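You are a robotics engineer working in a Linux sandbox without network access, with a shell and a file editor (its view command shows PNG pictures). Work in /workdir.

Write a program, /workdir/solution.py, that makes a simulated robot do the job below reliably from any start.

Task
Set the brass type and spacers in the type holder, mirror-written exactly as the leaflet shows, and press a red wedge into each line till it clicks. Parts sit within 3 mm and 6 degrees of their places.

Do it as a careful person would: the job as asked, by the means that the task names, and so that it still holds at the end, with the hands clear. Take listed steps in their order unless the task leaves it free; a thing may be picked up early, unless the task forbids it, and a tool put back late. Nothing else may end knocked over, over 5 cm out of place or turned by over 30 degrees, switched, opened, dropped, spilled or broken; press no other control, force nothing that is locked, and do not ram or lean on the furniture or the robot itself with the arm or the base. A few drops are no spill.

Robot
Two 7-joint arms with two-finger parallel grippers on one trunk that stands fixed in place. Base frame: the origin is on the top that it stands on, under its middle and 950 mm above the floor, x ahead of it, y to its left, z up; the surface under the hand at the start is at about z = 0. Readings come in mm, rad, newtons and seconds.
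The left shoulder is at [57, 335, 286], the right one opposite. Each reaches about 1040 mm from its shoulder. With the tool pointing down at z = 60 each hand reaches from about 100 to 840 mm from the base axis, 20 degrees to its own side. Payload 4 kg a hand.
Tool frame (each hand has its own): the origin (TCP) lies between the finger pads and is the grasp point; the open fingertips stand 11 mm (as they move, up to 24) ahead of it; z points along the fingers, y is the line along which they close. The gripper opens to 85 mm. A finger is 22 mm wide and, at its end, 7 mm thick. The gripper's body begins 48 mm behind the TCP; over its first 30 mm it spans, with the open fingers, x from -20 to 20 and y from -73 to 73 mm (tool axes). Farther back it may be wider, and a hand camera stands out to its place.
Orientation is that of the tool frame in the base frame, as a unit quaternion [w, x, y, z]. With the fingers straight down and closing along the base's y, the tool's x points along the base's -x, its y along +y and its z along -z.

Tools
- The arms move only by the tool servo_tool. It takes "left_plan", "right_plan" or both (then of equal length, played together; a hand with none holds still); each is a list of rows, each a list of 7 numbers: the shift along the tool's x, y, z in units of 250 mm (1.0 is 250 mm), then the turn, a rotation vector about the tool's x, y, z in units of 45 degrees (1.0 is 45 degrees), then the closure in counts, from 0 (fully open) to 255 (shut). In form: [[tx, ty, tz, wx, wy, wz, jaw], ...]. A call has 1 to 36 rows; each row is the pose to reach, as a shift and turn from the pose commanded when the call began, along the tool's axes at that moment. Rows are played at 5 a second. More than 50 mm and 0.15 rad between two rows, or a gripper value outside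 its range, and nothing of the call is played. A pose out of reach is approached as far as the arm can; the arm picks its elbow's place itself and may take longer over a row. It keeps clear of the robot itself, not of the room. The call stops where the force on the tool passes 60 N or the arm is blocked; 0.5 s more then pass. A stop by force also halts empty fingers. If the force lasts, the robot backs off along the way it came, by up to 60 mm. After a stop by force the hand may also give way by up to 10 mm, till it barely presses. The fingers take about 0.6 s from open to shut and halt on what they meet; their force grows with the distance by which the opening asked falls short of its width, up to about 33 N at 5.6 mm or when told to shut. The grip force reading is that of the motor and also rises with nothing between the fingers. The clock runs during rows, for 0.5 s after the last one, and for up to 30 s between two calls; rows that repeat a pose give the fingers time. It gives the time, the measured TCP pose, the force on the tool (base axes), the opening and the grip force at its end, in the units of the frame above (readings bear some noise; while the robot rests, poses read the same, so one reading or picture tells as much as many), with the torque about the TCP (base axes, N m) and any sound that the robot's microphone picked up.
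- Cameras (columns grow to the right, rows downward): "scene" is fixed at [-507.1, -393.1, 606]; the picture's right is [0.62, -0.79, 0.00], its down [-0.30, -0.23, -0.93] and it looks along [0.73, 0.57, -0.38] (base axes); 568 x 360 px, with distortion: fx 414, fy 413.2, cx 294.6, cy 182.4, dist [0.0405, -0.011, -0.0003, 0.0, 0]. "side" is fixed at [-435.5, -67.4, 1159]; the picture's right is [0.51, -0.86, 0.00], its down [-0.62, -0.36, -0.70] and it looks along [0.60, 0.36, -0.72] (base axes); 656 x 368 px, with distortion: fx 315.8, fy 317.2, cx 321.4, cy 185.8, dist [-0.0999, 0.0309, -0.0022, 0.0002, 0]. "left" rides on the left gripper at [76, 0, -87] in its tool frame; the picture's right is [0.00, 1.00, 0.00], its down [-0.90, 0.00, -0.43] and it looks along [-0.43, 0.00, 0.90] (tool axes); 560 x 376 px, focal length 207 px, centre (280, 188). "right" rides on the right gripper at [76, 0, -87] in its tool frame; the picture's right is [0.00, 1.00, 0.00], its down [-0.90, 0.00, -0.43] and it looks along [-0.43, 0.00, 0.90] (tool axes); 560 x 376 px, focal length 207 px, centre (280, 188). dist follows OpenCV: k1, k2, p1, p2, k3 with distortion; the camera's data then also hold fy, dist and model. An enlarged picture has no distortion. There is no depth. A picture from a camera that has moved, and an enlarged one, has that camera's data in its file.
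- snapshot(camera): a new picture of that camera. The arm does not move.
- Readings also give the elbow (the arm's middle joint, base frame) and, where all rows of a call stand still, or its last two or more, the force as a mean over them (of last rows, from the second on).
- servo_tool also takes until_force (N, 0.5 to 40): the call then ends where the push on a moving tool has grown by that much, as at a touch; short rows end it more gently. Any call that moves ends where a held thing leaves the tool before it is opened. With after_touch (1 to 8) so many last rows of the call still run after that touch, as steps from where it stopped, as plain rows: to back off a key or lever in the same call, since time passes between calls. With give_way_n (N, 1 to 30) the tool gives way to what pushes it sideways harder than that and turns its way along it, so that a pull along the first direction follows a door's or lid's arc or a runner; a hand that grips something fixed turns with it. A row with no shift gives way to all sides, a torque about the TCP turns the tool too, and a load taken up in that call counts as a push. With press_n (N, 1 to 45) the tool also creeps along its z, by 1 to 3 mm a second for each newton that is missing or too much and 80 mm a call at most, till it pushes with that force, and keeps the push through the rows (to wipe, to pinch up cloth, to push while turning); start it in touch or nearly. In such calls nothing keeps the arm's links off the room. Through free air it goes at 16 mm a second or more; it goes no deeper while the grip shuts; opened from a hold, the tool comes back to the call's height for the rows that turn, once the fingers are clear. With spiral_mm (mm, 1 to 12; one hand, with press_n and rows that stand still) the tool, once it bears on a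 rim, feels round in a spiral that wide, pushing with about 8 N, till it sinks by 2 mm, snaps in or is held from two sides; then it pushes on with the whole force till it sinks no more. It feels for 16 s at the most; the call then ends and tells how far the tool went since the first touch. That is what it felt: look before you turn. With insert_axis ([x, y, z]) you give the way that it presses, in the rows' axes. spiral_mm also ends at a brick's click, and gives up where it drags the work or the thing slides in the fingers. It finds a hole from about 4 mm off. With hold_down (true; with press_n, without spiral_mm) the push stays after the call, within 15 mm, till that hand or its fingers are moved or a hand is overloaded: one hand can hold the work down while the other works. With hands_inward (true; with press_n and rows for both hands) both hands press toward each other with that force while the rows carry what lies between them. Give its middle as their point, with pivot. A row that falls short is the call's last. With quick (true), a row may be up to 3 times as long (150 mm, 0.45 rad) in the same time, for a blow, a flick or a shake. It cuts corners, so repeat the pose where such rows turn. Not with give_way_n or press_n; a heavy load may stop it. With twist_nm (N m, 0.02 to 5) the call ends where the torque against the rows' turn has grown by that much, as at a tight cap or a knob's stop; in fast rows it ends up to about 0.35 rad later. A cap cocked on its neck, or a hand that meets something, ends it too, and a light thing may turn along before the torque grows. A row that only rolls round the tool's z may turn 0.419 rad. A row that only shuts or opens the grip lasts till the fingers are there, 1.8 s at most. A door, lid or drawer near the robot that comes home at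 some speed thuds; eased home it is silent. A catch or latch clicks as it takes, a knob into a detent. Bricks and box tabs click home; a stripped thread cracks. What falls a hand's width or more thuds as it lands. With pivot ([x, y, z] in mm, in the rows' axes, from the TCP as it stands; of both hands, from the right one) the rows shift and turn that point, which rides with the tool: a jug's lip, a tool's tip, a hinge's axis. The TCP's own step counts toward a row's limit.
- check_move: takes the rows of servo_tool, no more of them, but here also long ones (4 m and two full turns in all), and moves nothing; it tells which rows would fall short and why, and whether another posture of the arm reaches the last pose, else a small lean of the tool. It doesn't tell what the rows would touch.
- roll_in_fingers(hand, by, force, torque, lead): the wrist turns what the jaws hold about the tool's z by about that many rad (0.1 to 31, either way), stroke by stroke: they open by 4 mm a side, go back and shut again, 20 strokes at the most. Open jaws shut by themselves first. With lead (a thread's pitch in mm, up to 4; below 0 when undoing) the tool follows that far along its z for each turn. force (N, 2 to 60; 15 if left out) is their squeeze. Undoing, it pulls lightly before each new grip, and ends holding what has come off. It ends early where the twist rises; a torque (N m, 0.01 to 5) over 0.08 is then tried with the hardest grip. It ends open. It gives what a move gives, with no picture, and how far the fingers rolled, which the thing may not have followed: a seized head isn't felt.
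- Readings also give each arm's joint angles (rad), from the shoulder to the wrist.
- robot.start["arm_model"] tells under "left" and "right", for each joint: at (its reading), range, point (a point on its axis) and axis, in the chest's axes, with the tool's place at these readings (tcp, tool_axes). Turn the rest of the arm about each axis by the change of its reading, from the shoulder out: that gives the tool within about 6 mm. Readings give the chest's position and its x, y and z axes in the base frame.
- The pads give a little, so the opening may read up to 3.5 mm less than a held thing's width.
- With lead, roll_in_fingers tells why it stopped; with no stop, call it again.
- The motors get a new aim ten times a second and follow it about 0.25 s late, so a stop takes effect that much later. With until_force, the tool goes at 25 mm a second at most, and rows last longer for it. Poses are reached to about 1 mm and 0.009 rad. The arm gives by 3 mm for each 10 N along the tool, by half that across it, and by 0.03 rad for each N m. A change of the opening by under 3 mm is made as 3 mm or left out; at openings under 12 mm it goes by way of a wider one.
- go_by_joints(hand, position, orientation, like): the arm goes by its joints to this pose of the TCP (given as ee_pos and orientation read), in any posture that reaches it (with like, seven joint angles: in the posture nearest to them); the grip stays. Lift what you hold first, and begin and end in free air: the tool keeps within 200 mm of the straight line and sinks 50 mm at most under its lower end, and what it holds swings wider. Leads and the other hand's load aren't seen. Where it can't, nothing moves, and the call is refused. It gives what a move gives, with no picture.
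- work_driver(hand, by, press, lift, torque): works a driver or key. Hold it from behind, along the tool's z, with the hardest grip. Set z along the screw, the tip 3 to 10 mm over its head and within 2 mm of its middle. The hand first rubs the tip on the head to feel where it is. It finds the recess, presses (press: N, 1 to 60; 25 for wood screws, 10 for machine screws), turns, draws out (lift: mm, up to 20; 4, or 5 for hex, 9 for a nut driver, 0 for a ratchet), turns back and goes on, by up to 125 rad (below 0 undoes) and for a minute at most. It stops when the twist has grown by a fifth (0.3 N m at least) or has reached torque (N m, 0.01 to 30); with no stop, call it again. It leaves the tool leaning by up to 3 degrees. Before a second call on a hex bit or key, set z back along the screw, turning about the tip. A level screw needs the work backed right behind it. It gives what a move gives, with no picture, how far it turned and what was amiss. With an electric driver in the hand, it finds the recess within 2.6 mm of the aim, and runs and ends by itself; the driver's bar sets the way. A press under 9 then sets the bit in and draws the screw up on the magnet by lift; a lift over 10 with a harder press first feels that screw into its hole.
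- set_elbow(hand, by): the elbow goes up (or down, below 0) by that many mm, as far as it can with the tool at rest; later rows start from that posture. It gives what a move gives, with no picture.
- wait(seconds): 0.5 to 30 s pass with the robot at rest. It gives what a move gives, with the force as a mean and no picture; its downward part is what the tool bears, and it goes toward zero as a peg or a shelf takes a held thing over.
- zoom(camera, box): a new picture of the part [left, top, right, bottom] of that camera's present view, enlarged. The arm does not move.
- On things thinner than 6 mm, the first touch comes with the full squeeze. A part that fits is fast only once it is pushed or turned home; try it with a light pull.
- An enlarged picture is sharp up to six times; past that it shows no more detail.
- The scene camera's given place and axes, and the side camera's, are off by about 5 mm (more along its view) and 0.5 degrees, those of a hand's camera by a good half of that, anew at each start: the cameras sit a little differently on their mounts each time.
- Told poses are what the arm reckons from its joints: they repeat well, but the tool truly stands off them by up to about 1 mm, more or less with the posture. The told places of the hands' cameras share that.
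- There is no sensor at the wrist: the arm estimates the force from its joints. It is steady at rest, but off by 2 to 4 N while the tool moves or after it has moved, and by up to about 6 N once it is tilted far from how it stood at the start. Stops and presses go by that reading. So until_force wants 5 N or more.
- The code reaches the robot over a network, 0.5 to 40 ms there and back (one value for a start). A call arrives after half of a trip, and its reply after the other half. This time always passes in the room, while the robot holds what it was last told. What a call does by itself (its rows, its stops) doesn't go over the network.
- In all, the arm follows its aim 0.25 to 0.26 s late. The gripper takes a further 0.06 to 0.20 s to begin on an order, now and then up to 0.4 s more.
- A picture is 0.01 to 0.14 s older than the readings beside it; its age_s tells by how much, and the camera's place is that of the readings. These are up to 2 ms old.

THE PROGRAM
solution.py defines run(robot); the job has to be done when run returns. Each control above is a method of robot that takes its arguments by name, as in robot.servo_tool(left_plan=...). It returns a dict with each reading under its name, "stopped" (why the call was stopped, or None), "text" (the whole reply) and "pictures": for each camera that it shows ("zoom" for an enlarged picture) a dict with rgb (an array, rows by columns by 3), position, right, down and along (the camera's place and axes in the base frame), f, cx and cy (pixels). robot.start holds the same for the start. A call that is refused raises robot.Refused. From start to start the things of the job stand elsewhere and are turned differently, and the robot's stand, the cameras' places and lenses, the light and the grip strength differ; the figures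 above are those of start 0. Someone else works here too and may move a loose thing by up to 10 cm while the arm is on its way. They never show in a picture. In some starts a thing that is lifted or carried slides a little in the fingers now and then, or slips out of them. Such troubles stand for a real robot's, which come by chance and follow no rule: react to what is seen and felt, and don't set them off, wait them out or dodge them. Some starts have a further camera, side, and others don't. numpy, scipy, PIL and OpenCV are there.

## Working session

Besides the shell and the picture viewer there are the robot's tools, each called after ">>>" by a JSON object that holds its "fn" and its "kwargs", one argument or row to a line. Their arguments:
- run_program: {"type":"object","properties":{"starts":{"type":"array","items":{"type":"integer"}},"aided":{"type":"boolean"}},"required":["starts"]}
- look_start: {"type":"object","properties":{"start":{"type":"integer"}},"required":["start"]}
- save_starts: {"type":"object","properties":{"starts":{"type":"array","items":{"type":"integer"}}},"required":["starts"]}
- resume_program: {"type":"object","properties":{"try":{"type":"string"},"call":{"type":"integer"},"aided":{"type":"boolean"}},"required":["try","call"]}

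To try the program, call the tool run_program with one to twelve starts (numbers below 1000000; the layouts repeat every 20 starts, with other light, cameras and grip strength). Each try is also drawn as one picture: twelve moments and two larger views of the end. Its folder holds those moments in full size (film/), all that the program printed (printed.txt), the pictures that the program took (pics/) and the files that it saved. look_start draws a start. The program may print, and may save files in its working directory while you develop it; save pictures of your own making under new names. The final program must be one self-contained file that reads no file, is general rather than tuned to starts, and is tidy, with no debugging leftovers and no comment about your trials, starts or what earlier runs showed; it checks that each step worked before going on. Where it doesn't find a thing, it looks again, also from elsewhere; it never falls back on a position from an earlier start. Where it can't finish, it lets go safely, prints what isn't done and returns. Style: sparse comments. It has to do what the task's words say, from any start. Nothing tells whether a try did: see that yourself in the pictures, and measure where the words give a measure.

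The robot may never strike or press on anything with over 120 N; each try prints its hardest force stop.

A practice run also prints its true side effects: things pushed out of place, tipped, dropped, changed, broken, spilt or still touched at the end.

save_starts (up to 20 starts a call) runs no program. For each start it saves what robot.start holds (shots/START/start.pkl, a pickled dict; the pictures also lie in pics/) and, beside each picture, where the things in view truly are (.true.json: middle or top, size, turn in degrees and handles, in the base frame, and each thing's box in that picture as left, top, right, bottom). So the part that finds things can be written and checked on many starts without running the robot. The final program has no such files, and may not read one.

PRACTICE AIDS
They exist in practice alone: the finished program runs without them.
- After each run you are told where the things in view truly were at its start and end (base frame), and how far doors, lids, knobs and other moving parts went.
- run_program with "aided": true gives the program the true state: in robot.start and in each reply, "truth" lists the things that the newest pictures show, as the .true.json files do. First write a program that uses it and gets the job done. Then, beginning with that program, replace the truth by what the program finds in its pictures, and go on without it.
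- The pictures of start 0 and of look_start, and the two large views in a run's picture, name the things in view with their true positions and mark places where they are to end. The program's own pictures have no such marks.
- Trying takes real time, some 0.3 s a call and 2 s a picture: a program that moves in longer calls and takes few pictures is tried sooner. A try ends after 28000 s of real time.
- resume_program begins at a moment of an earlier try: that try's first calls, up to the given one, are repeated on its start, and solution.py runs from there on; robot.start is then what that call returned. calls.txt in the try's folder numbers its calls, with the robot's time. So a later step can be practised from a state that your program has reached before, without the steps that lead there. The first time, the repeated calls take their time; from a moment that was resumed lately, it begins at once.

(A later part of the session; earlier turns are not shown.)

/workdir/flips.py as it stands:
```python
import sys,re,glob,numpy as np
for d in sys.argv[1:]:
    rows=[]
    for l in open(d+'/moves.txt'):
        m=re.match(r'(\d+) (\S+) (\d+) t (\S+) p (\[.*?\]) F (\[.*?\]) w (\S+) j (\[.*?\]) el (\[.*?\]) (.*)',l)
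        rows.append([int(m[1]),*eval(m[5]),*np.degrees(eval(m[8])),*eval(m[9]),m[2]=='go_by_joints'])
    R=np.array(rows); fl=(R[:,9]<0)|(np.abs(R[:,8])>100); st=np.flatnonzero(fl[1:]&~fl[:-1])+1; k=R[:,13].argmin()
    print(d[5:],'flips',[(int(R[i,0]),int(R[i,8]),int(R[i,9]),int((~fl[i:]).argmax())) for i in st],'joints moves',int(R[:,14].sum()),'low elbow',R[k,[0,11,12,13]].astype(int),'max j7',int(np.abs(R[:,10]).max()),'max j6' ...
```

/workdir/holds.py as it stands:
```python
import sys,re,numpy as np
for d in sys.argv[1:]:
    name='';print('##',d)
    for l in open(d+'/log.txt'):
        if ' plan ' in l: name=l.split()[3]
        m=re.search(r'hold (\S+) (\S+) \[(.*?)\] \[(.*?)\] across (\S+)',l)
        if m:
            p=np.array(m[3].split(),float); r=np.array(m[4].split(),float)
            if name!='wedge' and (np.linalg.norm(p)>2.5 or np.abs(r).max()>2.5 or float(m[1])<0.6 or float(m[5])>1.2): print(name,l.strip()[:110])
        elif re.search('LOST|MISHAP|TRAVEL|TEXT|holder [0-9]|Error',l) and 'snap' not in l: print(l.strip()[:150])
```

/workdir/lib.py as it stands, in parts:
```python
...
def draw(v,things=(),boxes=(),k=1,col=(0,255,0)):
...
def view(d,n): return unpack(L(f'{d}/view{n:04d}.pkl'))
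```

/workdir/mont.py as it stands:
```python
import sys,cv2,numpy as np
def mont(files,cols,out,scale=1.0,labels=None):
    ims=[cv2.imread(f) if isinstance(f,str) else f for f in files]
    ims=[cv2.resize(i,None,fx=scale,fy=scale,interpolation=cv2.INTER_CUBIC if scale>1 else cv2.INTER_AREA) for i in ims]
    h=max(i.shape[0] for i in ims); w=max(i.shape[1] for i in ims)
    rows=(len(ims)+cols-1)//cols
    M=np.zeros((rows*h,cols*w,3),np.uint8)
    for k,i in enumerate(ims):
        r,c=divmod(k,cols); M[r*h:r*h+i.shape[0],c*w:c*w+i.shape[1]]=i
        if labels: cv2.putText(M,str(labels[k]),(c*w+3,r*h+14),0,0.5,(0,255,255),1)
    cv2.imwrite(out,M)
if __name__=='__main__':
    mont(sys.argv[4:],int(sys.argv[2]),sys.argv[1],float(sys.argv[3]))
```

```bash
cd /workdir && python flips.py runs/017* | tail -20; python holds.py runs/017* | grep -E "##|LOST|MISHAP|TRAVEL|Error|UNWIND" | cut -c1-170 | head -60; cat sel.sh
```

```text
017_start59 flips [] joints moves 0 low elbow [233 157 -75 339] max j7 146 max j6 97
017_start62 flips [] joints moves 0 low elbow [646 277 -28 330] max j7 173 max j6 92
017_start64 flips [] joints moves 0 low elbow [193 140 -83 304] max j7 149 max j6 97
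017_start69 flips [] joints moves 0 low elbow [523 219 -55 345] max j7 151 max j6 99
017_start74 flips [] joints moves 0 low elbow [479 232 -17 452] max j7 158 max j6 88
017_start77 flips [] joints moves 0 low elbow [232 234 -40 385] max j7 146 max j6 92
## runs/017_start59
## runs/017_start62
[101 486] LOST B 0.00 [435.03 129.1   67.2 ]
[102 487] MISHAP File "solution.py", line 1226, in go
[357 1394] LOST M 0.00 [490.07 277.24  56.1 ]
[358 1396] MISHAP File "solution.py", line 1226, in go
## runs/017_start64
[405 1664] LOST O 0.00 [275.23 107.3   67.1 ]
[406 1666] MISHAP File "solution.py", line 1226, in go
[436 1824] MISHAP File "solution.py", line 1497, in pick
[453 1919] MISHAP File "solution.py", line 1497, in pick
[470 2018] MISHAP File "solution.py", line 1497, in pick
[487 2104] MISHAP File "solution.py", line 1497, in pick
[504 2201] MISHAP File "solution.py", line 1497, in pick
[521 2292] MISHAP File "solution.py", line 1497, in pick
[538 2378] MISHAP File "solution.py", line 1497, in pick
[555 2467] MISHAP File "solution.py", line 1497, in pick
[572 2553] MISHAP File "solution.py", line 1497, in pick
[589 2646] MISHAP File "solution.py", line 1497, in pick
[606 2736] MISHAP File "solution.py", line 1497, in pick
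## runs/017_start69
## runs/017_start74
[183 771] LOST O 0.00 [350.4  -58.43  68.  ]
[184 773] MISHAP File "solution.py", line 1226, in go
## runs/017_start77
[329 1216] MISHAP File "solution.py", line 1482, in pick
#!/bin/bash
awk -v a=$2 -v b=$3 '{n=substr($1,2)+0} n>=a&&n<=b' runs/$1/log.txt | grep -v -E "${4:-channel|still|found}" | cut -c1-165; echo
```

View /workdir/runs/017_start64/film.png

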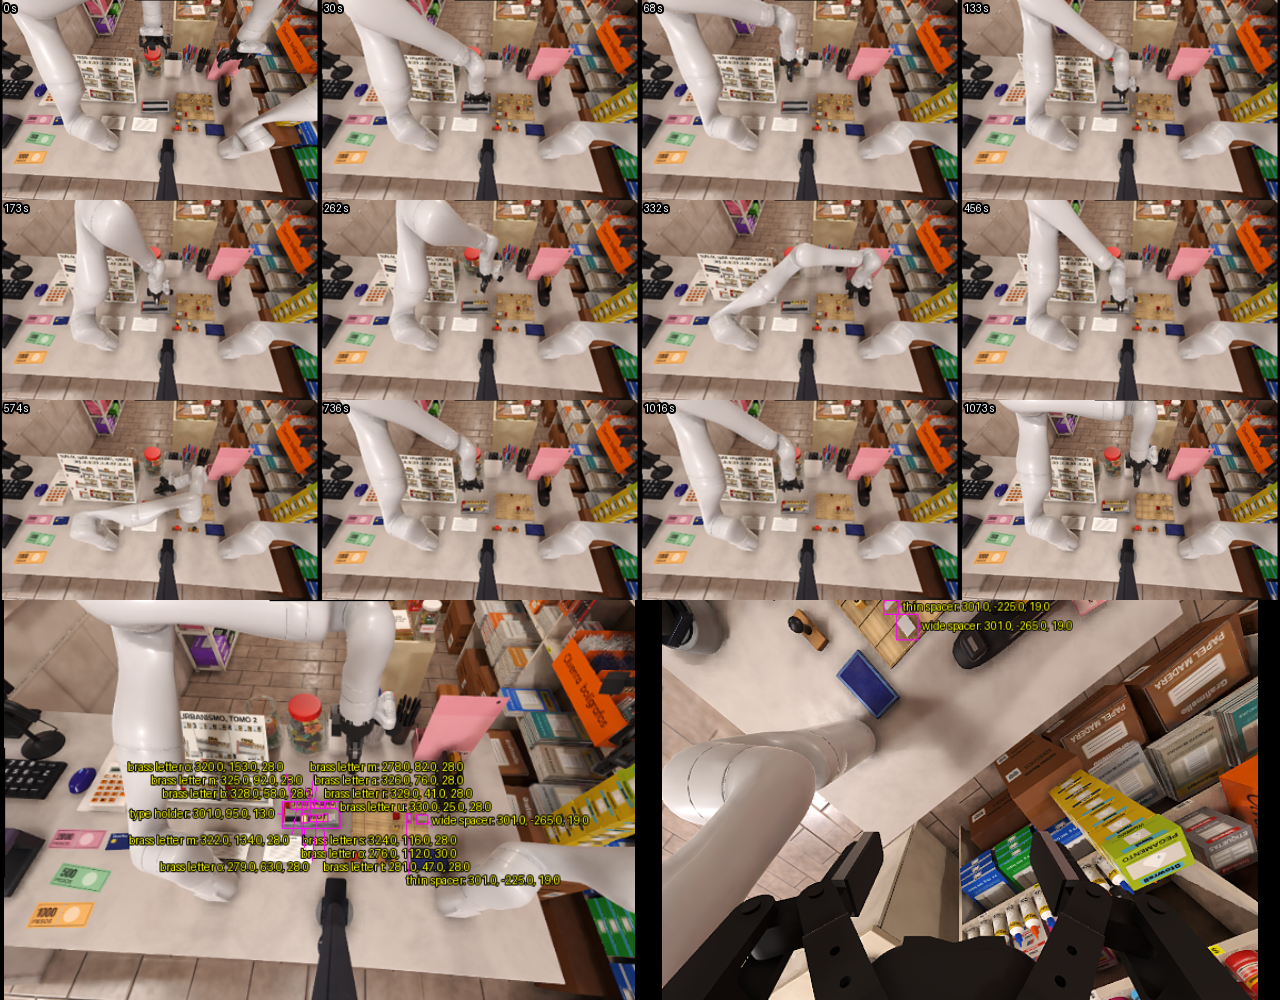

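```bash
cd /workdir && ./sel.sh 017_start64 398 472 "channel|still"; sed -n 400,440p runs/017_start64/moves.txt | cut -c1-150 | tail -12; ls runs/017_start64 | grep -E "4[0-4][0-9]" | tr '\n' ' '; cat lib.py
```

```text
[399 1642] hover O sc 168 m 0.75 at [424.6 111.7  11.1] up [-0.  0.  1.] lean 0 low 0.2 yaw -91 shift [ 0.29  0.13 -0.  ] -0.39
[402 1651] closed 20.80 21.00 0.00 [ 0.27 -0.36  0.33] [ 1.5 -0.1  1.8]
[404 1660] TEXT ['stopped in row 11 (left hand): the held thing left the tool; the commanded pose is now the measured one']
[405 1664] LOST O 0.00 [275.23 107.3   67.1 ]
[406 1666] MISHAP File "solution.py", line 1226, in go
[406 1666] ===== O
[419 1707]   found O sc 65 m 0.67 at [276.1 112.6  30.8] up [ 0.  -0.7 -0.7] lean 41 low 15.7 yaw -87
[428 1759]   first O sc 65 m 0.67 at [276.3 112.3  30.9] up [-0.  -0.8 -0.6] lean 40 low 15.9 yaw 92
[430 1792]   examined O sc 56 m 0.66 at [276.2 112.4  30.7] up [-0.   0.6 -0.8] lean 40 low 15.6 yaw 92 True
[430 1798] plan O 170.92 ('[ 0.   -0.13 -1.6 ] [ 11.8  11.8 -89.4]', 190, 23.45) [425.    66.    12.65] [ 142.8 -109.6    0. ]
[432 1814] hover O sc 52 m 0.82 at [276.6 113.   30.7] up [-0.   0.6 -0.8] lean 40 low 15.6 yaw 92 shift [0.48 0.57 0.  ] -0.27
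[434 1820] closed 23.20 18.45 4.95 [-1.75  0.2  -3.52] [0.4 1.3 1.6]
[436 1824] MISHAP File "solution.py", line 1497, in pick
[436 1824] ===== O
[445 1857]   first O sc 61 m 0.65 at [276.5 112.4  31. ] up [-0.  -0.7 -0.7] lean 42 low 16.0 yaw 92
[447 1889]   examined O sc 51 m 0.63 at [276.3 112.5  30.9] up [-0.   0.7 -0.8] lean 41 low 15.8 yaw 93 True
[447 1895] plan O 185.56 ('[ 0.   -0.13 -1.6 ] [ 11.8  11.8 -89.4]', 190, 23.45) [425.    66.    12.65] [ 142.8 -109.6    0. ]
[449 1910] hover O sc 51 m 0.80 at [276.6 112.8  30.9] up [-0.   0.7 -0.8] lean 41 low 15.8 yaw 92 shift [0.37 0.32 0.  ] -0.16
[451 1914] closed 23.50 18.45 5.25 [-1.37  0.37 -3.44] [-0.2  0.7  1.4]
[453 1919] MISHAP File "solution.py", line 1497, in pick
[453 1919] ===== O
[462 1955]   first O sc 56 m 0.62 at [276.5 112.3  31. ] up [-0.  -0.7 -0.7] lean 42 low 16.0 yaw 92
[464 1993]   examined O sc 47 m 0.62 at [276.5 112.4  30.8] up [-0.  -0.7 -0.7] lean 42 low 15.8 yaw 92 True
[464 1996] plan O 150.65 ('[ 0.   -1.85 -0.12] [-58.1 -58.1 -75.7]', 179, 23.45) [425.  111.   10.5] [  -0.  -127.3  127.3]
[466 2006] hover O sc 55 m 0.74 at [276.3 112.7  30.8] up [-0.  -0.7 -0.7] lean 42 low 15.8 yaw 91 shift [-0.18  0.39  0.  ] -0.73
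[468 2012] closed 23.50 18.45 5.25 [-1.05 -0.25 -3.17] [0.2 0.1 2.6]
[470 2018] MISHAP File "solution.py", line 1497, in pick
[470 2018] ===== O

593 servo_tool 3 t 1034.8 p [340.2, 116.0, 158.1] F [-2.9, 1.3, 0.2] w 84.8 j [-0.126, 0.56, -1.11, 2.011, 0.628, 0.962, 0.265] el [275.9, 366.0, 644.
595 servo_tool 5 t 1036.3 p [223.7, 115.8, 157.8] F [1.0, 0.5, -0.1] w 84.8 j [-0.059, 0.393, -1.232, 2.241, 0.511, 0.836, 0.065] el [214.9, 349.0, 67
597 servo_tool 3 t 1037.5 p [211.5, 115.4, 157.7] F [1.7, 0.8, 1.3] w 84.8 j [-0.042, 0.375, -1.241, 2.258, 0.494, 0.824, 0.042] el [207.9, 346.0, 680
599 servo_tool 18 t 1055.1 p [360.1, 116.0, 113.6] F [0.7, 0.9, 0.5] w 84.8 j [0.176, 0.504, -0.599, 2.032, 0.419, 0.728, -1.087] el [258.0, 300.9, 65
601 servo_tool 8 t 1063.3 p [287.5, 111.9, 86.2] F [0.1, 1.0, 1.3] w 23.2 j [0.068, 0.764, -0.707, 1.906, 0.209, 0.981, -0.892] el [348.0, 316.8, 593.
603 servo_tool 1 t 1064.1 p [287.8, 112.8, 75.9] F [-0.4, 1.0, 3.1] w 23.2 j [0.075, 0.784, -0.691, 1.911, 0.22, 0.956, -0.892] el [354.2, 315.0, 587.
604 servo_tool 1 t 1065.9 p [288.8, 112.9, 56.7] F [0.3, 1.2, 1.5] w 23.2 j [0.091, 0.82, -0.665, 1.922, 0.239, 0.909, -0.892] el [363.8, 308.9, 576.0
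605 servo_tool 1 t 1066.6 p [288.3, 112.8, 57.0] F [1.5, 0.9, 2.2] w 23.2 j [0.091, 0.819, -0.665, 1.922, 0.237, 0.909, -0.894] el [363.8, 308.9, 576.
606 servo_tool 1 t 1067.3 p [286.9, 112.9, 89.6] F [0.2, -0.3, -0.2] w 23.2 j [0.072, 0.75, -0.698, 1.909, 0.195, 0.983, -0.88] el [343.0, 317.0, 596.
607 servo_tool 2 t 1068.2 p [286.1, 113.3, 161.9] F [-0.3, -0.1, -1.0] w 23.2 j [0.014, 0.614, -0.775, 1.843, 0.117, 1.171, -0.86] el [299.0, 334.2, 6
608 servo_tool 3 t 1069.4 p [285.5, 113.1, 272.4] F [1.9, 0.1, -1.5] w 23.2 j [-0.049, 0.452, -0.846, 1.665, 0.012, 1.482, -0.84] el [239.0, 346.0, 66
609 servo_tool 17 t 1073.3 p [340.0, -24.2, 273.5] F [-0.5, 1.9, 0.9] w 85.3 j [0.241, 0.611, -1.129, 1.484, 0.552, 1.398, 0.175] el [291.8, 283.1, 63
near0428.pkl near0445.pkl survey0415.pkl view0409.pkl view0411.pkl view0413.pkl view0415.pkl view0417.pkl view0419.pkl view0422.pkl view0424.pkl view0426.pkl view0428.pkl view0430.pkl view0432.pkl view0439.pkl view0441.pkl view0443.pkl view0445.pkl view0447.pkl view0449.pkl import sys,pickle,time,glob,os
os.environ['OPENBLAS_NUM_THREADS']='1'
for f in('p0','p1','p2','p3','p4','p5'):
    if os.path.exists(f'/workdir/dev/{f}.py'): exec(compile(open(f'/workdir/dev/{f}.py').read(),f'dev/{f}.py','exec'))
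from mont import mont
cv2.setNumThreads(1)
np.set_printoptions(precision=2,suppress=True,linewidth=220)
def L(f): return pickle.load(open(f,'rb'))
def log(*a): print(*['%.2f'%b if isinstance(b,(float,np.floating)) else b for b in a])
def unpack(raw,mount=None,balance=None):
    if isinstance(raw,list): return [unpack(r,mount,balance) for r in raw]
    v=View(raw['picture'],mount or Pose(*raw['mount']),raw['balance'] if balance is None else balance); v.raw=raw
    v.screens=[(Pose(p,R),h) for p,R,h in raw.get('screens',[])]; return v
def draw(v,things=(),boxes=(),k=1,col=(0,255,0)):
    I=np.ascontiguousarray(v.raw['picture']['rgb'][...,::-1]); I=cv2.resize(I,None,fx=k,fy=k,interpolation=cv2.INTER_CUBIC)
    for t in things:
        p=t.pose(t.shape.outline(t.pose.inv()(v.pose.p))[0]); p=p[v.sees(p)]
        for u in (v.pixels(p)+.5)*k-.5: cv2.circle(I,tuple(np.int32(u*16)),10,col,-1,cv2.LINE_AA,4)
    for P,h in boxes:
        c=P(np.vstack([rectangle(-h[0],h[0],-h[1],h[1],z) for z in(-h[2],h[2])])); u=np.int32((v.pixels(c)+.5)*k)
        for a,b in [(i,(i+1)%4) for i in range(4)]+[(4+i,4+(i+1)%4) for i in range(4)]+[(i,i+4) for i in range(4)]: cv2.line(I,tuple(u[a]),tuple(u[b]),(255,255,0),1)
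    return I
def show(p): return f'{p.name:5s} sc {p.score:4.0f} m {p.match:.2f} at {np.round(p.pose.p,1)} up {np.round(p.pose.R[2],1)} lean {p.lean:.0f} low {p.corners[:,2].min():.1f} yaw {wrap(p.pose.yaw):.0f}'
def sp(P): return f'{np.round(P.p,2)} {np.round(np.degrees(turn_of(P.R)),1)}'
def state(f):
    d=L(f) if isinstance(f,str) else f; g=lambda t: (lambda p:(setattr(p,'score',t[3]),setattr(p,'match',t[4]),setattr(p,'sure',t[5]),p)[-1])(Piece(SHAPES[t[0]],Pose(t[1],t[2])))
    arm=Arm.__new__(Arm); arm.sign=1; arm.shoulder=np.array([57.,335,286])
    S=Scene(arm); S.anchor=d['anchor']; S.holder=Piece(Holder(),Pose(*d['holder'])); S.loose=[g(t) for t in d['loose']]; S.holder.shape.lines=tuple([g(t) for t in l] for l in d['lines']); S.clutter,S.tall=d['clutter'],d['tall']; return S
def view(d,n): return unpack(L(f'{d}/view{n:04d}.pkl'))
```

```bash
cd /workdir && cat dev/p1.py
```

```text
# ---------------------------------------------------------------- seeing

LOOSE, RESTING, PINCHED = (10, 10, 5, 0.15, 0.15, 0.3), (10, 10, 0.03, 3e-4, 3e-4, 0.3), (3, 0.2, 3, 0.003, 0.1, 0.003)


class View:
    """A hand camera's picture; mount is the camera's true pose in its told frame."""

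    def __init__(self, picture, mount, balance=1.0):
        axes = np.stack([picture[k] for k in ("right", "down", "along")], 1)
        self.told = Pose(picture["position"], Rotation.from_matrix(axes).as_matrix())
        self.pose = self.told * mount
        self.f, self.centre = picture["f"], np.array([picture["cx"], picture["cy"]]) - 0.5
        self.rgb = cv2.GaussianBlur((picture["rgb"] * balance).astype(np.float32), (0, 0), 0.7)
        r, g, b = np.moveaxis(self.rgb, -1, 0)
        chroma = [cv2.GaussianBlur(c, (0, 0), 0.7) for c in (1.8 * (r - g), 1.2 * (g - b))]
        self.tone = np.dstack([0.35 * r + 0.5 * g + 0.15 * b + 20] + chroma)
        self.size = np.array(self.rgb.shape[1::-1])
        self.screens = []

    def pixels(self, points):
        q = (points - self.pose.p) @ self.pose.R
        return self.centre + self.f * q[..., :2] / np.maximum(q[..., 2:], 1.0)

    def pixel_size(self, point):
        return float((point - self.pose.p) @ self.pose.R[:, 2]) / self.f

    def sees(self, points, screens=()):
        uv = self.pixels(points)
        seen = np.all((uv > 2) & (uv < self.size - 3), -1)
        for pose, half in (*self.screens, *screens):
            eye = (self.pose.p - pose.p) @ pose.R
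            rays = (points - self.pose.p) @ pose.R + 1e-9
            a, b = (-half - eye) / rays, (half - eye) / rays
            enter, leave = np.minimum(a, b).max(-1), np.maximum(a, b).min(-1)
            seen &= (enter > leave) | (enter > 0.995)
        return seen

    def sample(self, image, points):
        uv = self.pixels(points).astype(np.float32)
        return cv2.remap(image, uv[..., 0], uv[..., 1], cv2.INTER_LINEAR, borderMode=cv2.BORDER_REPLICATE)

    def find_edges(self, points, along, dark, reach):
        """For each model point: its search direction, the offset (mm) of the edge seen, its strength."""
        normal = unit(np.cross(along, points - self.pose.p))
        pixel = self.pixel_size(points.mean(0))
        step = max(pixel / 2, reach / 10)
        gap = max(1, round(pixel / step))
        count = int(reach / step) + gap + 2
        offsets = np.arange(-count, count + 1) * step
        band = points[:, None] + offsets[:, None] * normal[:, None]
        profile = sum(self.sample(self.tone, band + k * along[:, None]) for k in (-0.4, 0, 0.4))
        change = (profile[:, 2 * gap:] - profile[:, :-2 * gap]) / profile[..., :1].mean(1, keepdims=True)
        offsets = offsets[gap:-gap]
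        side = np.sign(np.sum(normal * dark, 1))[:, None]
        darkening = -side * (change[..., 0] + 0.3 * change[..., 2])
        strength = np.where(side == 0, np.linalg.norm(change, axis=2), np.maximum(darkening, 0))
        inner = strength[:, 1:-1]
        peaks = (inner >= strength[:, :-2]) & (inner > strength[:, 2:])
        merit = peaks * inner / (inner + 0.15) * np.exp(-(offsets[1:-1] / reach) ** 2)
        k, i = merit.argmax(1) + 1, np.arange(len(points))
        a, b, c = strength[i, k - 1], strength[i, k], strength[i, k + 1]
        offset = offsets[k] + step * np.clip(0.5 * (a - c) / np.minimum(a - 2 * b + c, -1e-6), -0.5, 0.5)
        return normal, offset, b * peaks[i, k - 1]


class Shape:
    """A kind of piece about its body's middle: x along the line, y the letter's up, z its face."""

    def __init__(self, name, colour, width, height, glyph="", foot=None):
        self.name, self.colour = name, colour
        self.half = x, y, z = np.array([width, BODY, height]) / 2
        self.boxes = [(Pose(), self.half)]
        rings = [rectangle(-x, x, -y, y, z), rectangle(-x, x, -y, y, -z)]
        if foot:
            rings[1:] = rectangle(-x, x, -y, y, foot[2] - z), rectangle(-foot[0], foot[0], -foot[1], foot[1], -z)
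        self.corners = np.vstack(rings)
        edges = loop(rings[0]) + loop(rings[-1]) + [e for a, b in zip(rings, rings[1:]) for e in zip(a, b)]
        edges += loop(rings[1])[1::2] if foot else []
        self.edges = strokes(edges, 1.5, 0.4)
        planes = ConvexHull(self.corners).equations
        self.normals = planes[:, :3]
        self.borders = np.abs(self.edges[0] @ planes[:, :3].T + planes[:, 3]) < 1e-6
        self.skin = np.vstack([self.edges[0][::2], *(grid(np.linspace(-x, x, 5), np.linspace(-y, y, 5), k * z).reshape(-1, 3)
                                                    for k in (0, 1))])
        flips = [np.eye(3), np.diag([-1, -1, 1]), np.diag([1, -1, -1]), np.diag([-1, 1, -1])]
        self.twins = flips if colour == "grey" else flips[:2 if name in ("O", "I", "N", "wedge") else 1]
        self.glyph = None
        if glyph:
            loops = [np.array([(*map(int, v.split(",")), 10 * z) for v in part.split()]) / 10
                     for part in glyph.split("/")]
            self.glyph = strokes([e for corners in loops for e in loop(corners)], 1.5)
            self.ink = cv2.fillPoly(np.zeros((300, 300), np.uint8),
                                    [np.int32(c[:, :2] * 10 + 150.5) for c in loops], 1)
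            self.face = grid(np.arange(0.4 - x, x - 0.3, 0.5), np.arange(-9, 9.1, 0.5), z).reshape(-1, 3)
            self.corners = np.vstack([self.corners, loops[0] + RELIEF * EZ])
            self.skin = np.vstack([self.skin, self.glyph[0][::2] + RELIEF * EZ])

    def behind_ink(self, points, eye):
        """Whether the raised letter lies between points on the face and the eye."""
        rays = eye - points
        rise = self.half[2] + RELIEF - points[:, 2:]
        spots = points + np.array([0, 0.33, 0.67, 1])[:, None, None] * rays * rise / np.maximum(rays[:, 2:], 5)
        col, row = np.moveaxis(np.clip(spots[..., :2] * 10 + 150.5, 0, 299).astype(int), -1, 0)
        return self.ink[row, col].any(0)

    def outline(self, eye):
        """The edges that show from the eye: points, directions, lengths, dark sides."""
        points, along, lengths = self.edges
        facing = unit(eye - points) @ self.normals.T > 0.04
        show = (facing & self.borders).any(1)
        if self.glyph is None or unit(eye)[2] < 0.35:
            return points[show], along[show], lengths[show], 0 * along[show]
        show &= (points[:, 2] < self.half[2] - 0.1) | ~self.behind_ink(points, eye)
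        marks, ways, spans = self.glyph
        dark = np.cross(EZ, ways)
        raised = np.sum(dark * (eye - marks), 1) > 0
        clear = raised | ~self.behind_ink(marks - 0.5 * dark, eye)
        marks = marks + raised[:, None] * RELIEF * EZ
        return (np.vstack([points[show], marks[clear]]), np.vstack([along[show], ways[clear]]),
                np.r_[lengths[show], spans[clear]], np.vstack([0 * along[show], dark[clear]]))


SHAPES = {name: Shape(name, "brass", width, 21.5, glyph) for name, (width, glyph) in LETTERS.items()}
SHAPES.update(wide=Shape("wide", "grey", 26.9, 20), thin=Shape("thin", "grey", 7.7, 20),
              wedge=Shape("wedge", "red", 12.9, 21.3, foot=(3.85, 9.8, 6.9)))


class Piece:
    def __init__(self, shape, pose):
        self.shape, self.pose = shape, pose
        self.score, self.match, self.views, self.sure = 0.0, 0.0, [], False

    @property
    def name(self):
        return self.shape.name

    @property
    def corners(self):
        return self.pose(self.shape.corners)

    @property
    def box(self):
        return self.pose, self.shape.half

    @property
    def boxes(self):
        return [(self.pose * pose, half) for pose, half in self.shape.boxes]

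    @property
    def bottom(self):
        return self.corners[:, 2].min()

    @property
    def clear(self):
        return self.match > 0.58 or self.score > 80

    @property
    def upright(self):
        return self.pose.R[2, 2] > 0.996

    @property
    def standing(self):
        return self.pose.R[2, 2] > 0.72

    @property
    def lean(self):
        return np.degrees(np.arccos(min(1.0, np.abs(self.pose.R[2]).max())))

    def evidence(self, view, reach, screens):
        points, along, lengths, dark = self.shape.outline(self.pose.inv()(view.pose.p))
        points = self.pose(points)
        normal, offset, strength = view.find_edges(points, along @ self.pose.R.T, dark @ self.pose.R.T, reach)
        if self.shape.colour == "grey":
            # Bare steel mirrors what it stands on, so its edges are faint, the low ones most of all.
            strength, lengths = 1.6 * strength, lengths * np.where(points[:, 2] < self.pose.p[2] - 3, 0.5, 1)
        return points, normal, offset, strength / (strength + 0.07), lengths * view.sees(points, screens)

    def fit(self, views, reaches=(3, 2, 1.2, 0.8, 0.6), screens=(), play=LOOSE, axes=np.eye(3)):
        """Draws the pose onto the edges seen; play says how free it is along and about the axes."""
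        start, both = self.pose, np.kron(np.eye(2), axes)
        stiffness = both @ np.diag(np.array(play) ** -2.0) @ both.T
        for reach in reaches:
            A, b = stiffness, -stiffness @ np.r_[self.pose.p - start.p, turn_of(self.pose.R @ start.R.T)]
            for view in views:
                points, normal, offset, clarity, lengths = self.evidence(view, reach, screens)
                weight = lengths * clarity ** 2 / (1 + (2.5 * offset / reach) ** 2) / reach ** 2
                J = np.c_[normal, np.cross(points - self.pose.p, normal)]
                A, b = A + J.T @ (J * weight[:, None]), b + J.T @ (weight * offset)
            step = np.linalg.solve(A, b)
            self.pose = self.pose.moved(step[:3], step[3:])
        return self.judge(views, screens)

    def judge(self, views, screens=(), across=None):
        """Sets match (the share of the outline seen, or of the part across an axis) and score (to rank guesses by)."""
        found = total = ink = 0.0
        for view in views:
            slack = 0.15 + 0.5 * view.pixel_size(self.pose.p)
            _, normal, offset, clarity, lengths = self.evidence(view, 2 * slack, screens)
            if across is not None:
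                lengths = 2 * lengths * (np.abs(normal @ across) > 0.5)
            found += lengths @ (clarity * np.exp(-0.5 * (offset / slack) ** 2))
            total += lengths.sum()
            ink += self.ink_score(view, screens)
        self.match = found / max(total, 40.0)
        self.score = (found - 0.3 * total + ink) / max(len(views), 1)
        return self

    def ink_score(self, view, screens):
        """How well the black in the view agrees with the raised letter."""
        shape, eye = self.shape, self.pose.inv()(view.pose.p)
        if shape.glyph is None:
            return 0.0
        slant = unit(eye - shape.half[2] * EZ)[2]
        if slant < 0.3:
            points = self.pose(shape.face[shape.behind_ink(shape.face, 1e4 * EZ)] + 0.6 * RELIEF * EZ)
            seen = view.sees(points, [(self.pose, shape.half + 0.3), *screens])
            if seen.sum() < 20:
                return 0.0
            red = view.sample(view.rgb, np.vstack([self.pose.p + 5 * unit(view.pose.p - self.pose.p), points[seen]])[None])[0, :, 0]
            return 30 * (np.mean(red[1:] < 0.25 * red[0] + 18) - 0.5) * min(1, 3 * seen.mean())
        points = self.pose(shape.face)
        seen = view.sees(points, screens)
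        if seen.mean() < 0.5:
            return 0.0
        black = shape.behind_ink(shape.face, eye)[seen]
        gold = view.sample(view.rgb, points[None, seen])[0] @ [1, 0, -0.8]
        return 200 * slant * (-unit(black - black.mean()) @ unit(gold - gold.mean()) - 0.55)


def colour_at(views, points):
    samples = [view.sample(view.rgb, points[None])[0][view.sees(points)] for view in views]
    r, g, b = np.vstack(samples + [np.zeros((1, 3))]).mean(0) + 3
    if max(r, g) < 50:
        return "black"
    if r > 2.3 * g:
        return "red"
    return "brass" if r > 1.45 * b else "grey"


def ridges(view, points):
    """Edges seen on a level grid of points, as thin lines that hold twice their direction."""
    tone = view.sample(view.tone, points)
    dx, dy = (cv2.Sobel(tone, cv2.CV_32F, k, 1 - k) / (8 * tone[..., :1]) for k in (1, 0))
    field = np.dstack([(dx * dx - dy * dy).sum(2), 2 * (dx * dy).sum(2)])
    energy = cv2.GaussianBlur((dx * dx + dy * dy).sum(2), (0, 0), 1.3)
    seen = cv2.erode(view.sees(points).astype(np.float32), np.ones((5, 5)))
    return np.dstack([field / (1.6 * energy + 0.02 ** 2)[..., None] * seen[..., None], seen])


class Slices:
    """Where the views agree on edges, plane by plane, over a patch of the table."""

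    STEP, LEVEL = 0.7, 22.0

    def __init__(self, views, centre, half):
        self.centre, self.half = np.array(centre[:2], float), np.array(half, float)
        self.origin = self.centre - self.half - 30
        points = grid(*(a + np.arange(0, 2 * h + 60, self.STEP) for a, h in zip(self.origin, self.half)), self.LEVEL)
        self.views = [view for view in views if view.sees(points[::20, ::20]).any()]
        self.maps = [ridges(view, points) for view in self.views]

    def agreement(self, points):
        total = np.zeros(points.shape, np.float32)
        x, y, z = np.moveaxis(points, -1, 0).astype(np.float32)
        for view, edges in zip(self.views, self.maps):
            (ex, ey), ez = ((view.pose.p[:2] - self.origin) / self.STEP).tolist(), float(view.pose.p[2])
            scale = (ez - self.LEVEL) / self.STEP / (ez - z)
            total += cv2.remap(edges, ex + (x - float(view.pose.p[0])) * scale,
                               ey + (y - float(view.pose.p[1])) * scale, cv2.INTER_LINEAR)
        return total[..., :2] / np.maximum(total[..., 2:], min(3, len(self.views)))

    def cloud(self, top=72):
        """Points on the edges of whatever stands here, and twice each edge's direction."""
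        xs, ys = (np.arange(c - h, c + h) for c, h in zip(self.centre, self.half))
        found = []
        for z in np.arange(0, top, 2.0):
            plane = grid(xs, ys, z)
            field = self.agreement(plane)
            strength = np.hypot(field[..., 0], field[..., 1])
            merit = strength + 3 * cv2.GaussianBlur(np.maximum(strength - 0.4, 0), (0, 0), 2.5)
            found.append([a[strength > 0.55] for a in (plane, field, merit)])
        points, ways, merit = map(np.concatenate, zip(*found))
        wins, votes = np.zeros((2, len(points)))
        for view in self.views:
            seen = view.sees(points)
            col, row = np.int32(view.pixels(points[seen]) + 0.5).T
            best = np.zeros(view.size[::-1], np.float32)
            np.maximum.at(best, (row, col), merit[seen])
            wins[seen] += merit[seen] > 0.85 * cv2.dilate(best, np.ones((3, 3)))[row, col]
            votes += seen
        sure = (votes >= 3) & (wins > 0.7 * votes)
        return points[sure], unit(ways[sure])

    def faces(self, heights):
        """Level rectangles with one side as long as a body, best first: (score, pose, width)."""
        nx, ny = (self.half / self.STEP).astype(int)
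        plane = grid(np.arange(-nx, nx + 1) * self.STEP, np.arange(-ny, ny + 1) * self.STEP)
        end, spans, found = round(BODY / 2 / self.STEP), np.arange(5, 21), []
        for z in heights:
            frame = Pose([*self.centre, z])
            field = cv2.GaussianBlur(self.agreement(frame(plane)), (0, 0), 0.6)
            for angle in range(0, 180, 6):
                R = about(EZ, angle)
                mid = (np.abs(R[:2, :2].T) @ [nx, ny]).astype(int) + 22
                across = field @ np.float32([np.cos(np.radians(2 * angle)), np.sin(np.radians(2 * angle))])
                across = cv2.warpAffine(across, np.c_[R[:2, :2].T, mid - R[:2, :2].T @ [nx, ny]], tuple(2 * mid))
                stubs = cv2.blur(across, (9, 1))
                rows, cols = np.nonzero(np.maximum(stubs[:-2 * end], stubs[2 * end:]) < -0.17)
                if not len(rows):
                    continue
                rows, cols = rows[:, None] + end, np.clip(cols[:, None], 21, 2 * mid[0] - 22)
                flanks, run = cv2.blur(across, (1, 2 * end - 3)), np.cumsum(across, 1)
                sides = np.stack([flanks[rows, cols + k] for k in (-spans, spans)] + [
                    (run[rows + k, cols - spans] - run[rows + k, cols + spans - 1]) / (2 * spans - 1) for k in (-end, end)])
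                score = 0.6 * sides.mean(0) + 0.4 * sides.min(0)
                best, span = score.max(1), spans[score.argmax(1)]
                for i in np.flatnonzero(best > 0.24):
                    at = R @ [cols[i, 0] - mid[0], rows[i, 0] - mid[1], 0] * self.STEP
                    found.append((best[i], frame, at, R, 2 * span[i] * self.STEP))
        kept, spots = [], np.zeros((0, 3))
        for score, frame, at, R, width in sorted(found, key=lambda f: -f[0]):
            if not (np.linalg.norm(spots - frame(at), axis=1) < 6).any():
                kept.append((score, frame * Pose(at, R), width))
                spots = np.vstack([spots, frame(at)])
        return kept
```

```bash
cd /workdir && cat > t19.py <<'E'
from lib import *
d='runs/017_start64'
ims=[draw(view(d,n)) for n in (422,424,426,428,430,432)]
cv2.imwrite('o.png',mont(ims,3))
E
cat mont.py; python t19.py; cat dev/p2.py
```

```text
import sys,cv2,numpy as np
def mont(files,cols,out,scale=1.0,labels=None):
    ims=[cv2.imread(f) if isinstance(f,str) else f for f in files]
    ims=[cv2.resize(i,None,fx=scale,fy=scale,interpolation=cv2.INTER_CUBIC if scale>1 else cv2.INTER_AREA) for i in ims]
    h=max(i.shape[0] for i in ims); w=max(i.shape[1] for i in ims)
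    rows=(len(ims)+cols-1)//cols
    M=np.zeros((rows*h,cols*w,3),np.uint8)
    for k,i in enumerate(ims):
        r,c=divmod(k,cols); M[r*h:r*h+i.shape[0],c*w:c*w+i.shape[1]]=i
        if labels: cv2.putText(M,str(labels[k]),(c*w+3,r*h+14),0,0.5,(0,255,255),1)
    cv2.imwrite(out,M)
if __name__=='__main__':
    mont(sys.argv[4:],int(sys.argv[2]),sys.argv[1],float(sys.argv[3]))


PATCH = grid(np.arange(-15, 16) * 0.7, np.arange(-15, 16) * 0.7)


def letter_patterns():
    keys, golds, faces = [], [], []
    for name in LETTERS:
        shape = SHAPES[name]
        ink = cv2.GaussianBlur(shape.ink.astype(np.float32), (0, 0), 5)
        for angle in range(0, 360, 10):
            spots = (PATCH @ about(EZ, angle)).reshape(-1, 3)
            face = (np.abs(spots[:, 0]) < shape.half[0] - 0.3) & (np.abs(spots[:, 1]) < 9.8)
            col, row = np.clip(spots[:, :2] * 10 + 150.5, 0, 299).astype(int).T
            keys.append((shape, angle))
            golds.append(unit(face * (ink[row, col][face].mean() - ink[row, col])))
            faces.append(face)
    return keys, np.float32(golds).T, np.float32(faces).T


PATTERNS = letter_patterns()


def read_letters(views, frame):
    """The likeliest letters whose raised faces lie in the frame's plane, near its origin."""
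    keys, golds, faces = PATTERNS
    steps = np.arange(-21, 22) * 0.7
    points = frame(grid(steps, steps))
    patches = [view.sample(view.rgb, points) @ np.float32([1, 0, -0.8])
               for view in views if view.sees(points[6::30, 6::30]).all()]
    if not patches:
        return []
    patch = np.mean([p / (p.std() + 5) for p in patches], 0)
    windows = np.lib.stride_tricks.sliding_window_view(patch, PATCH.shape[:2]).reshape(169, -1)
    spread = np.sqrt(np.maximum(windows ** 2 @ faces - (windows @ faces) ** 2 / faces.sum(0), 1))
    likeness = windows @ golds / spread
    guesses, best = [], likeness.max(0)
    for k in np.argsort(-best)[:12]:
        (shape, angle), at = keys[k], likeness[:, k].argmax()
        if best[k] > max(0.62, best.max() - 0.08) and all(g.shape is not shape for g in guesses):
            middle = [0.7 * (at % 13 - 6), 0.7 * (at // 13 - 6), -RELIEF - shape.half[2]]
            guesses.append(Piece(shape, frame * Pose(middle, about(EZ, angle))))
    return guesses[:2]


def postures(colour):
    """Each way in which a piece of this colour can stand square to a frame, and its half sizes."""
    for shape in SHAPES.values():
        seen = set()
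        for R in QUARTER_TURNS if shape.colour == colour else ():
            key = R.tobytes() if shape.glyph else frozenset(map(tuple, np.round(shape.corners @ R.T, 2)))
            if key not in seen:
                seen.add(key)
                yield shape, R, np.abs(R) @ shape.half


POSTURES = {colour: list(postures(colour)) for colour in ("brass", "grey", "red")}


def off_support(spot, screens):
    """How far a height is from the table, the tray's floor or the top of a box near that spot."""
    tops = [pose.p[2] + half[2] for pose, half in screens if (np.abs(pose.inv()(spot)) < half + 10)[:2].all()]
    return min(abs(spot[2] - z) for z in (0, TRAY_FLOOR, *tops))


def merit(piece, screens=()):
    habit = 6 * (piece.shape.colour == "grey" and abs(piece.pose.R[2, 2]) > 0.72)
    afloat = off_support(np.r_[piece.pose.p[:2], piece.bottom], screens)
    return piece.score + habit - 8 * max(0.0, afloat - 0.8)


def blocks_under(frame, width, colour, screens):
    """Pieces that could have this blank rectangle as their top."""
    afloat = {}

    def misfit(half):
        if half[2] not in afloat:
            afloat[half[2]] = off_support(frame.p - 2 * half[2] * EZ, screens)
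        return abs(2 * half[0] - width) + abs(2 * half[1] - BODY) + 0.7 * afloat[half[2]]

    ranked = sorted((p for p in POSTURES[colour] if not p[0].glyph or p[1][2, 2] < 1), key=lambda p: misfit(p[2]))
    count, limit = {"red": (12, 9), "brass": (1, 6), "grey": (2, 6)}[colour]
    return [Piece(shape, frame * Pose(-half[2] * EZ, R)) for shape, R, half in ranked[:count] if misfit(half) < limit]


def identify(piece, views, screens=()):
    """The best of the pieces and postures that fill about the same box."""
    R = squared(piece.pose.R)
    own = np.abs(R.T @ piece.pose.R) @ piece.shape.half
    top = Pose(piece.pose.p + R[:, 2] * own[2], R)
    rivals = [Piece(shape, top * Pose(-half[2] * EZ, Q)).judge(views, screens)
              for shape, Q, half in POSTURES[piece.shape.colour]
              if (np.abs(half - own) < [0.8, 0.8, 1.1]).all() and not (piece.standing and piece.shape.glyph and Q[2, 2] < 1)]
    rivals.sort(key=lambda rival: -merit(rival, screens))
    rivals = [rival.fit(views, (1.0, 0.6, 0.5), screens) for rival in rivals[:6]]
    best = max([piece] * (piece.name in SHAPES) + rivals, key=lambda rival: merit(rival, screens))
    best.pose.R, best.views = max(best.pose.R @ best.shape.twins, key=lambda R: R[2, 2]), views
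    return best


def overlap(a, b):
    """How deep two boxes reach into each other; below zero, about the gap between them."""
    (A, ha), (B, hb) = a, b
    axes = np.vstack([A.R.T, B.R.T, np.cross(A.R.T[:, None], B.R.T[None]).reshape(9, 3)])
    axes = unit(axes[np.linalg.norm(axes, axis=1) > 0.05])
    return (np.abs(axes @ A.R) @ ha + np.abs(axes @ B.R) @ hb - np.abs(axes @ (A.p - B.p))).min()


def best_of(guesses, views, screens):
    free = (g for g in guesses if all(overlap(g.box, box) < 2 for box in screens))
    piece = max(free, key=lambda g: merit(g, screens), default=None)
    if piece and piece.match > 0.38 and min(piece.score, merit(piece, screens)) > 8:
        return identify(piece, views, screens)


def piece_under(views, frame, width, screens):
    views = [view for view in views if view.sees(frame.p)]
    colour = colour_at(views, frame(grid([-2, 0, 2], [-6, -3, 0, 3, 6]).reshape(-1, 3)))
    guesses = read_letters(views, frame * Pose(0.5 * RELIEF * EZ))
    if colour != "black":
        guesses += blocks_under(frame, width, colour, screens)
    return best_of([g.fit(views, (2.0, 1.2, 0.8), screens) for g in guesses], views, screens)


def box_turns():
    """Orientations that cover every way in which a box can lie."""
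    turns = []
    for lean in np.linspace(0, 90, 8):
        span = 180 if lean == 90 else 360
        for way in np.linspace(0, span, max(1, round(span * np.sin(np.radians(lean)) / 13)), endpoint=False):
            turns += [about(about(EZ, way) @ EX, lean) @ about(EZ, yaw) for yaw in np.arange(14) * 180 / 14]
    return np.array(turns)


TURNS = box_turns()
BLANKS = [Shape("blank", "red", 12, 21.3), SHAPES["thin"], SHAPES["wide"], *(Shape("blank", "brass", w, 21.5) for w in (9, 14, 18))]


def hunt(views, shape, spot, known):
    """Likely poses of a box of the shape's size that lies any way near the spot."""
    step, bins, reach, radius = 1.25, 12, 20, 17
    rank = np.arange(-reach - radius, reach + radius + 0.1, 0.5) * step
    near = np.arange(-15, 15.1, 1.5)
    places = np.vstack([grid(spot[0] + near, spot[1] + near, z).reshape(-1, 3) for z in spot[2] + near[2:-2] if z > 3])
    corners = shape.half * [[x, y, z] for x in (-1, 1) for y in (-1, 1) for z in (-1, 1)]
    points, along, lengths = strokes([(a, b) for a in corners for b in corners if (a < b).sum() == (a != b).sum() == 1], 5)
    sides = np.sign(points) * (np.abs(points) > shape.half - 1e-6)
    total = np.zeros((len(TURNS), len(places)), np.float32)
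    for view in views:
        depth, axis = np.linalg.norm(spot - view.pose.p), unit(spot - view.pose.p)
        right = unit(np.cross(view.pose.R[:, 1], axis))
        frame = Pose(spot, np.c_[right, np.cross(axis, right), axis])

        def cells(local, limit, size=step):
            spots = np.round(local[..., :2] * depth / (depth + local[..., 2:]) / size).astype(int)
            return np.moveaxis(spots.clip(-limit, limit) + limit, -1, 0)[::-1]

        field, explained = ridges(view, frame(grid(rank, rank)))[..., :2], np.zeros((len(rank),) * 2, np.uint8)
        for piece in known:
            edges = piece.pose(piece.shape.outline(piece.pose.inv()(view.pose.p))[0])
            explained[tuple(cells(frame.inv()(edges), len(rank) // 2, step / 2))] = 1
        field *= 1 - cv2.dilate(explained, np.ones((3, 3)))[..., None]
        maps = [np.clip(-field @ np.float32([np.cos(a), np.sin(a)]), 0, 0.8) for a in np.arange(bins) * 2 * np.pi / bins]
        maps = np.array([cv2.GaussianBlur(cv2.dilate(m, np.ones((3, 3))), (0, 0), 1.5)[::2, ::2] for m in maps])
        windows = np.lib.stride_tricks.sliding_window_view(maps - 0.5 * maps.mean(0), (2 * reach + 1,) * 2, (1, 2))
        R = TURNS.transpose(0, 2, 1) @ frame.R
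        (row, col), way = cells(points @ R, radius), along @ R
        kind = np.round(np.arctan2(way[..., 1], way[..., 0]) * bins / np.pi).astype(int) % bins
        weight = np.float32((sides * R[:, None, :, 2] < -0.05).any(2) * lengths * np.linalg.norm(way[..., :2], axis=2))
        score = sum(windows[kind[:, i], row[:, i], col[:, i]] * weight[:, i, None, None] for i in range(len(points)))
        row, col = cells(frame.inv()(places), reach)
        for part in np.array_split(np.arange(len(TURNS)), 10):
            total[part] += score[part][:, row, col] / weight[part].sum(1, keepdims=True)
    found = []
    for k in np.argsort(-total.max(1))[:200]:
        pose = Pose(places[total[k].argmax()], TURNS[k])
        if len(found) < 8 and all(np.linalg.norm(pose.p - other.p) > 4 or np.abs(np.diag(pose.R.T @ other.R)).min() < 0.96
                                  for other in found):
            found.append(pose)
    return found


def tumbled_piece(views, spot, known, screens):
    """A piece that lies near the spot at any slant."""
    views = sorted((view for view in views if view.sees(spot)), key=lambda view: view.pixel_size(spot))[:5]
    colour = colour_at(views, spot + grid([-4, 0, 4], [-4, 0, 4]).reshape(-1, 3))
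    blanks = {"red": BLANKS[:1], "grey": BLANKS[1:3]}.get(colour, BLANKS[2:]) if len(views) > 1 else []
    blocks = [Piece(blank, pose).fit(views, (2.5, 1.8, 1.2, 0.8), screens)
              for blank in blanks for pose in hunt(views, blank, spot, known)]
    guesses = []
    for block in sorted(blocks, key=lambda block: -merit(block, screens))[:2]:
        colour = colour_at(views, block.pose(grid([-2, 0, 2], [-3, 0, 3]).reshape(-1, 3)))
        if colour == "red":
            poses = [(shape, block.pose * Pose(R=Q)) for shape, Q, _ in POSTURES[colour]]
        elif colour == "grey" or block.name == "wide":
            poses = [(SHAPES[name], block.pose * Pose(R=about(EX, roll))) for name in ("wide", "thin") for roll in (0, 90)]
        else:
            poses = [(Shape("blank", "brass", width, 21.5), block.pose) for width in (8.8, 13, 14.5, 16, 17.5, 19)]
        guesses += [Piece(shape, pose).fit(views, (2.0, 1.2, 0.8, 0.6), screens) for shape, pose in poses if colour != "black"]
    return best_of(guesses, views, screens)


def apart(pieces, screens=()):
    kept = []
    for piece in sorted(pieces, key=lambda piece: -merit(piece, screens) - 10 * piece.sure):
        if all(overlap(piece.box, other.box) < 2 for other in kept):
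            kept.append(piece)
    return kept


def outside(points, boxes, margin):
    keep = np.ones(len(points), bool)
    for pose, half in boxes:
        keep &= (np.abs(pose.inv()(points)) > half + margin).any(1)
    return keep


def corners_in(points, ways):
    """For each edge point, how much edge crosses its direction nearby."""
    pairs = cKDTree(points * [1, 1, 1.3]).query_pairs(9, output_type="ndarray")
    across = np.sum(ways[pairs[:, 0]] * ways[pairs[:, 1]], 1) < -0.5
    return np.bincount(pairs[across].ravel(), minlength=len(points))


def find_pieces(views, centre, half, fixed=(), known=(), hints=(), top=37):
    """The pieces that the views show on a patch of the table, and edge points of other things."""
    screens = [box for thing in fixed for box in thing.boxes]
    slices, found = Slices(views, centre, half), list(known)
    faces, (points, ways) = slices.faces(np.arange(7.5, top, 1.5)), slices.cloud()
    del slices
    for _, frame, width in faces:
        fresh = all(not p.clear or np.linalg.norm(p.pose.p[:2] - frame.p[:2]) > 11 for p in found)
        if fresh and outside(frame.p[None], screens, 3)[0] and off_support(frame.p - 17 * EZ, screens) < 12:
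            found += filter(None, [piece_under(views, frame, width, screens)])
    found = apart(found, screens)
    clear = [piece for piece in found if piece.clear]
    solid = [(p.pose, p.shape.half + [0, 0, 20 * p.upright]) for p in clear]
    left = outside(points, [*solid, *screens], 3.5) & (points[:, 2] > 17)
    left &= (points[:, 2] < 38) | (points[:, 2] < top) & ~outside(points, screens, [10, 10, 30])
    spots, weights, hints = points[left], corners_in(points[left], ways[left]), list(hints)
    while len(spots) and weights.max() > 7:
        near = np.linalg.norm(spots[:, :2] - spots[weights.argmax(), :2], axis=1) < 24
        hints.append(np.average(spots[near], 0, weights[near] + 1) - 6 * EZ)
        spots, weights = spots[~near], weights[~near]
    for spot in hints:
        if all(not p.clear or np.linalg.norm(p.pose.p[:2] - spot[:2]) > 9 for p in found):
            piece = tumbled_piece(views, spot, [*clear, *fixed], screens)
            found += [piece] if piece and merit(piece, screens) > 16 else []
    return apart(found, screens), (points, ways)Traceback (most recent call last):
  File "/workdir/t19.py", line 4, in <module>
    cv2.imwrite('o.png',mont(ims,3))
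                        ~~~~^^^^^^^
TypeError: mont() missing 1 required positional argument: 'out'
```

View /workdir/o.png

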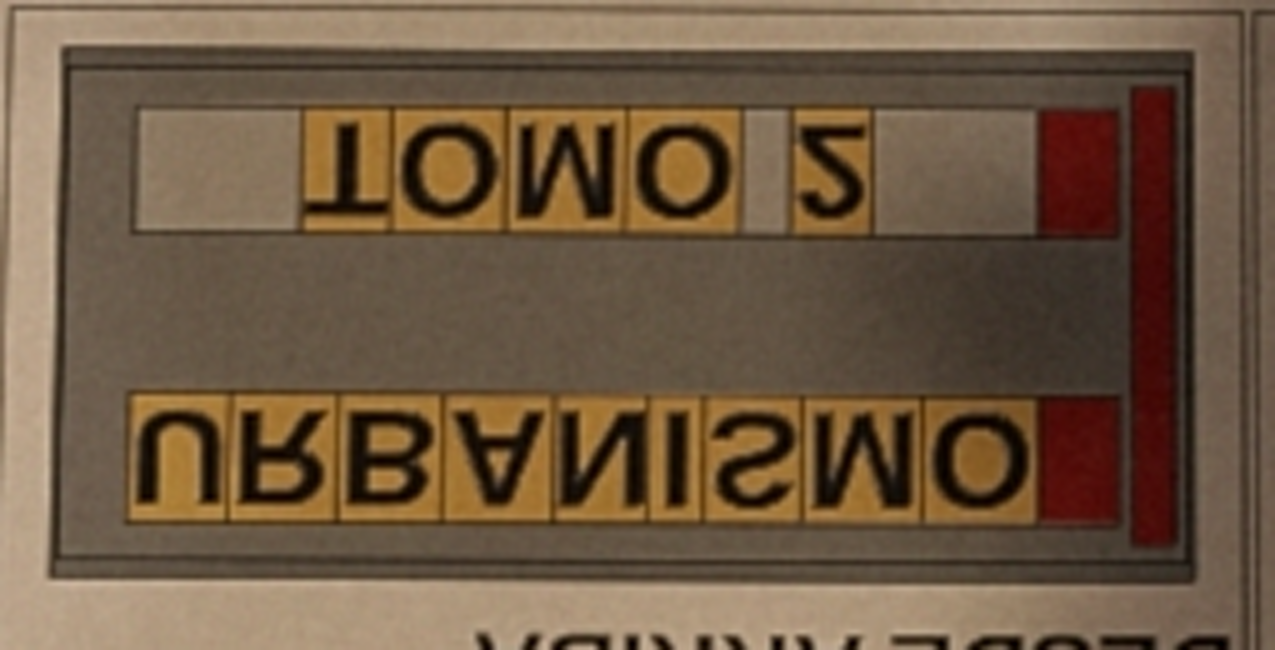

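```bash
cd /workdir && cat > t19.py <<'E'
from lib import *
d='runs/017_start64'
ims=[draw(view(d,n)) for n in (422,424,426,428,430,432)]
mont(ims,3,'o.png',0.8)
E
python t19.py
```

```text
(no output)
```

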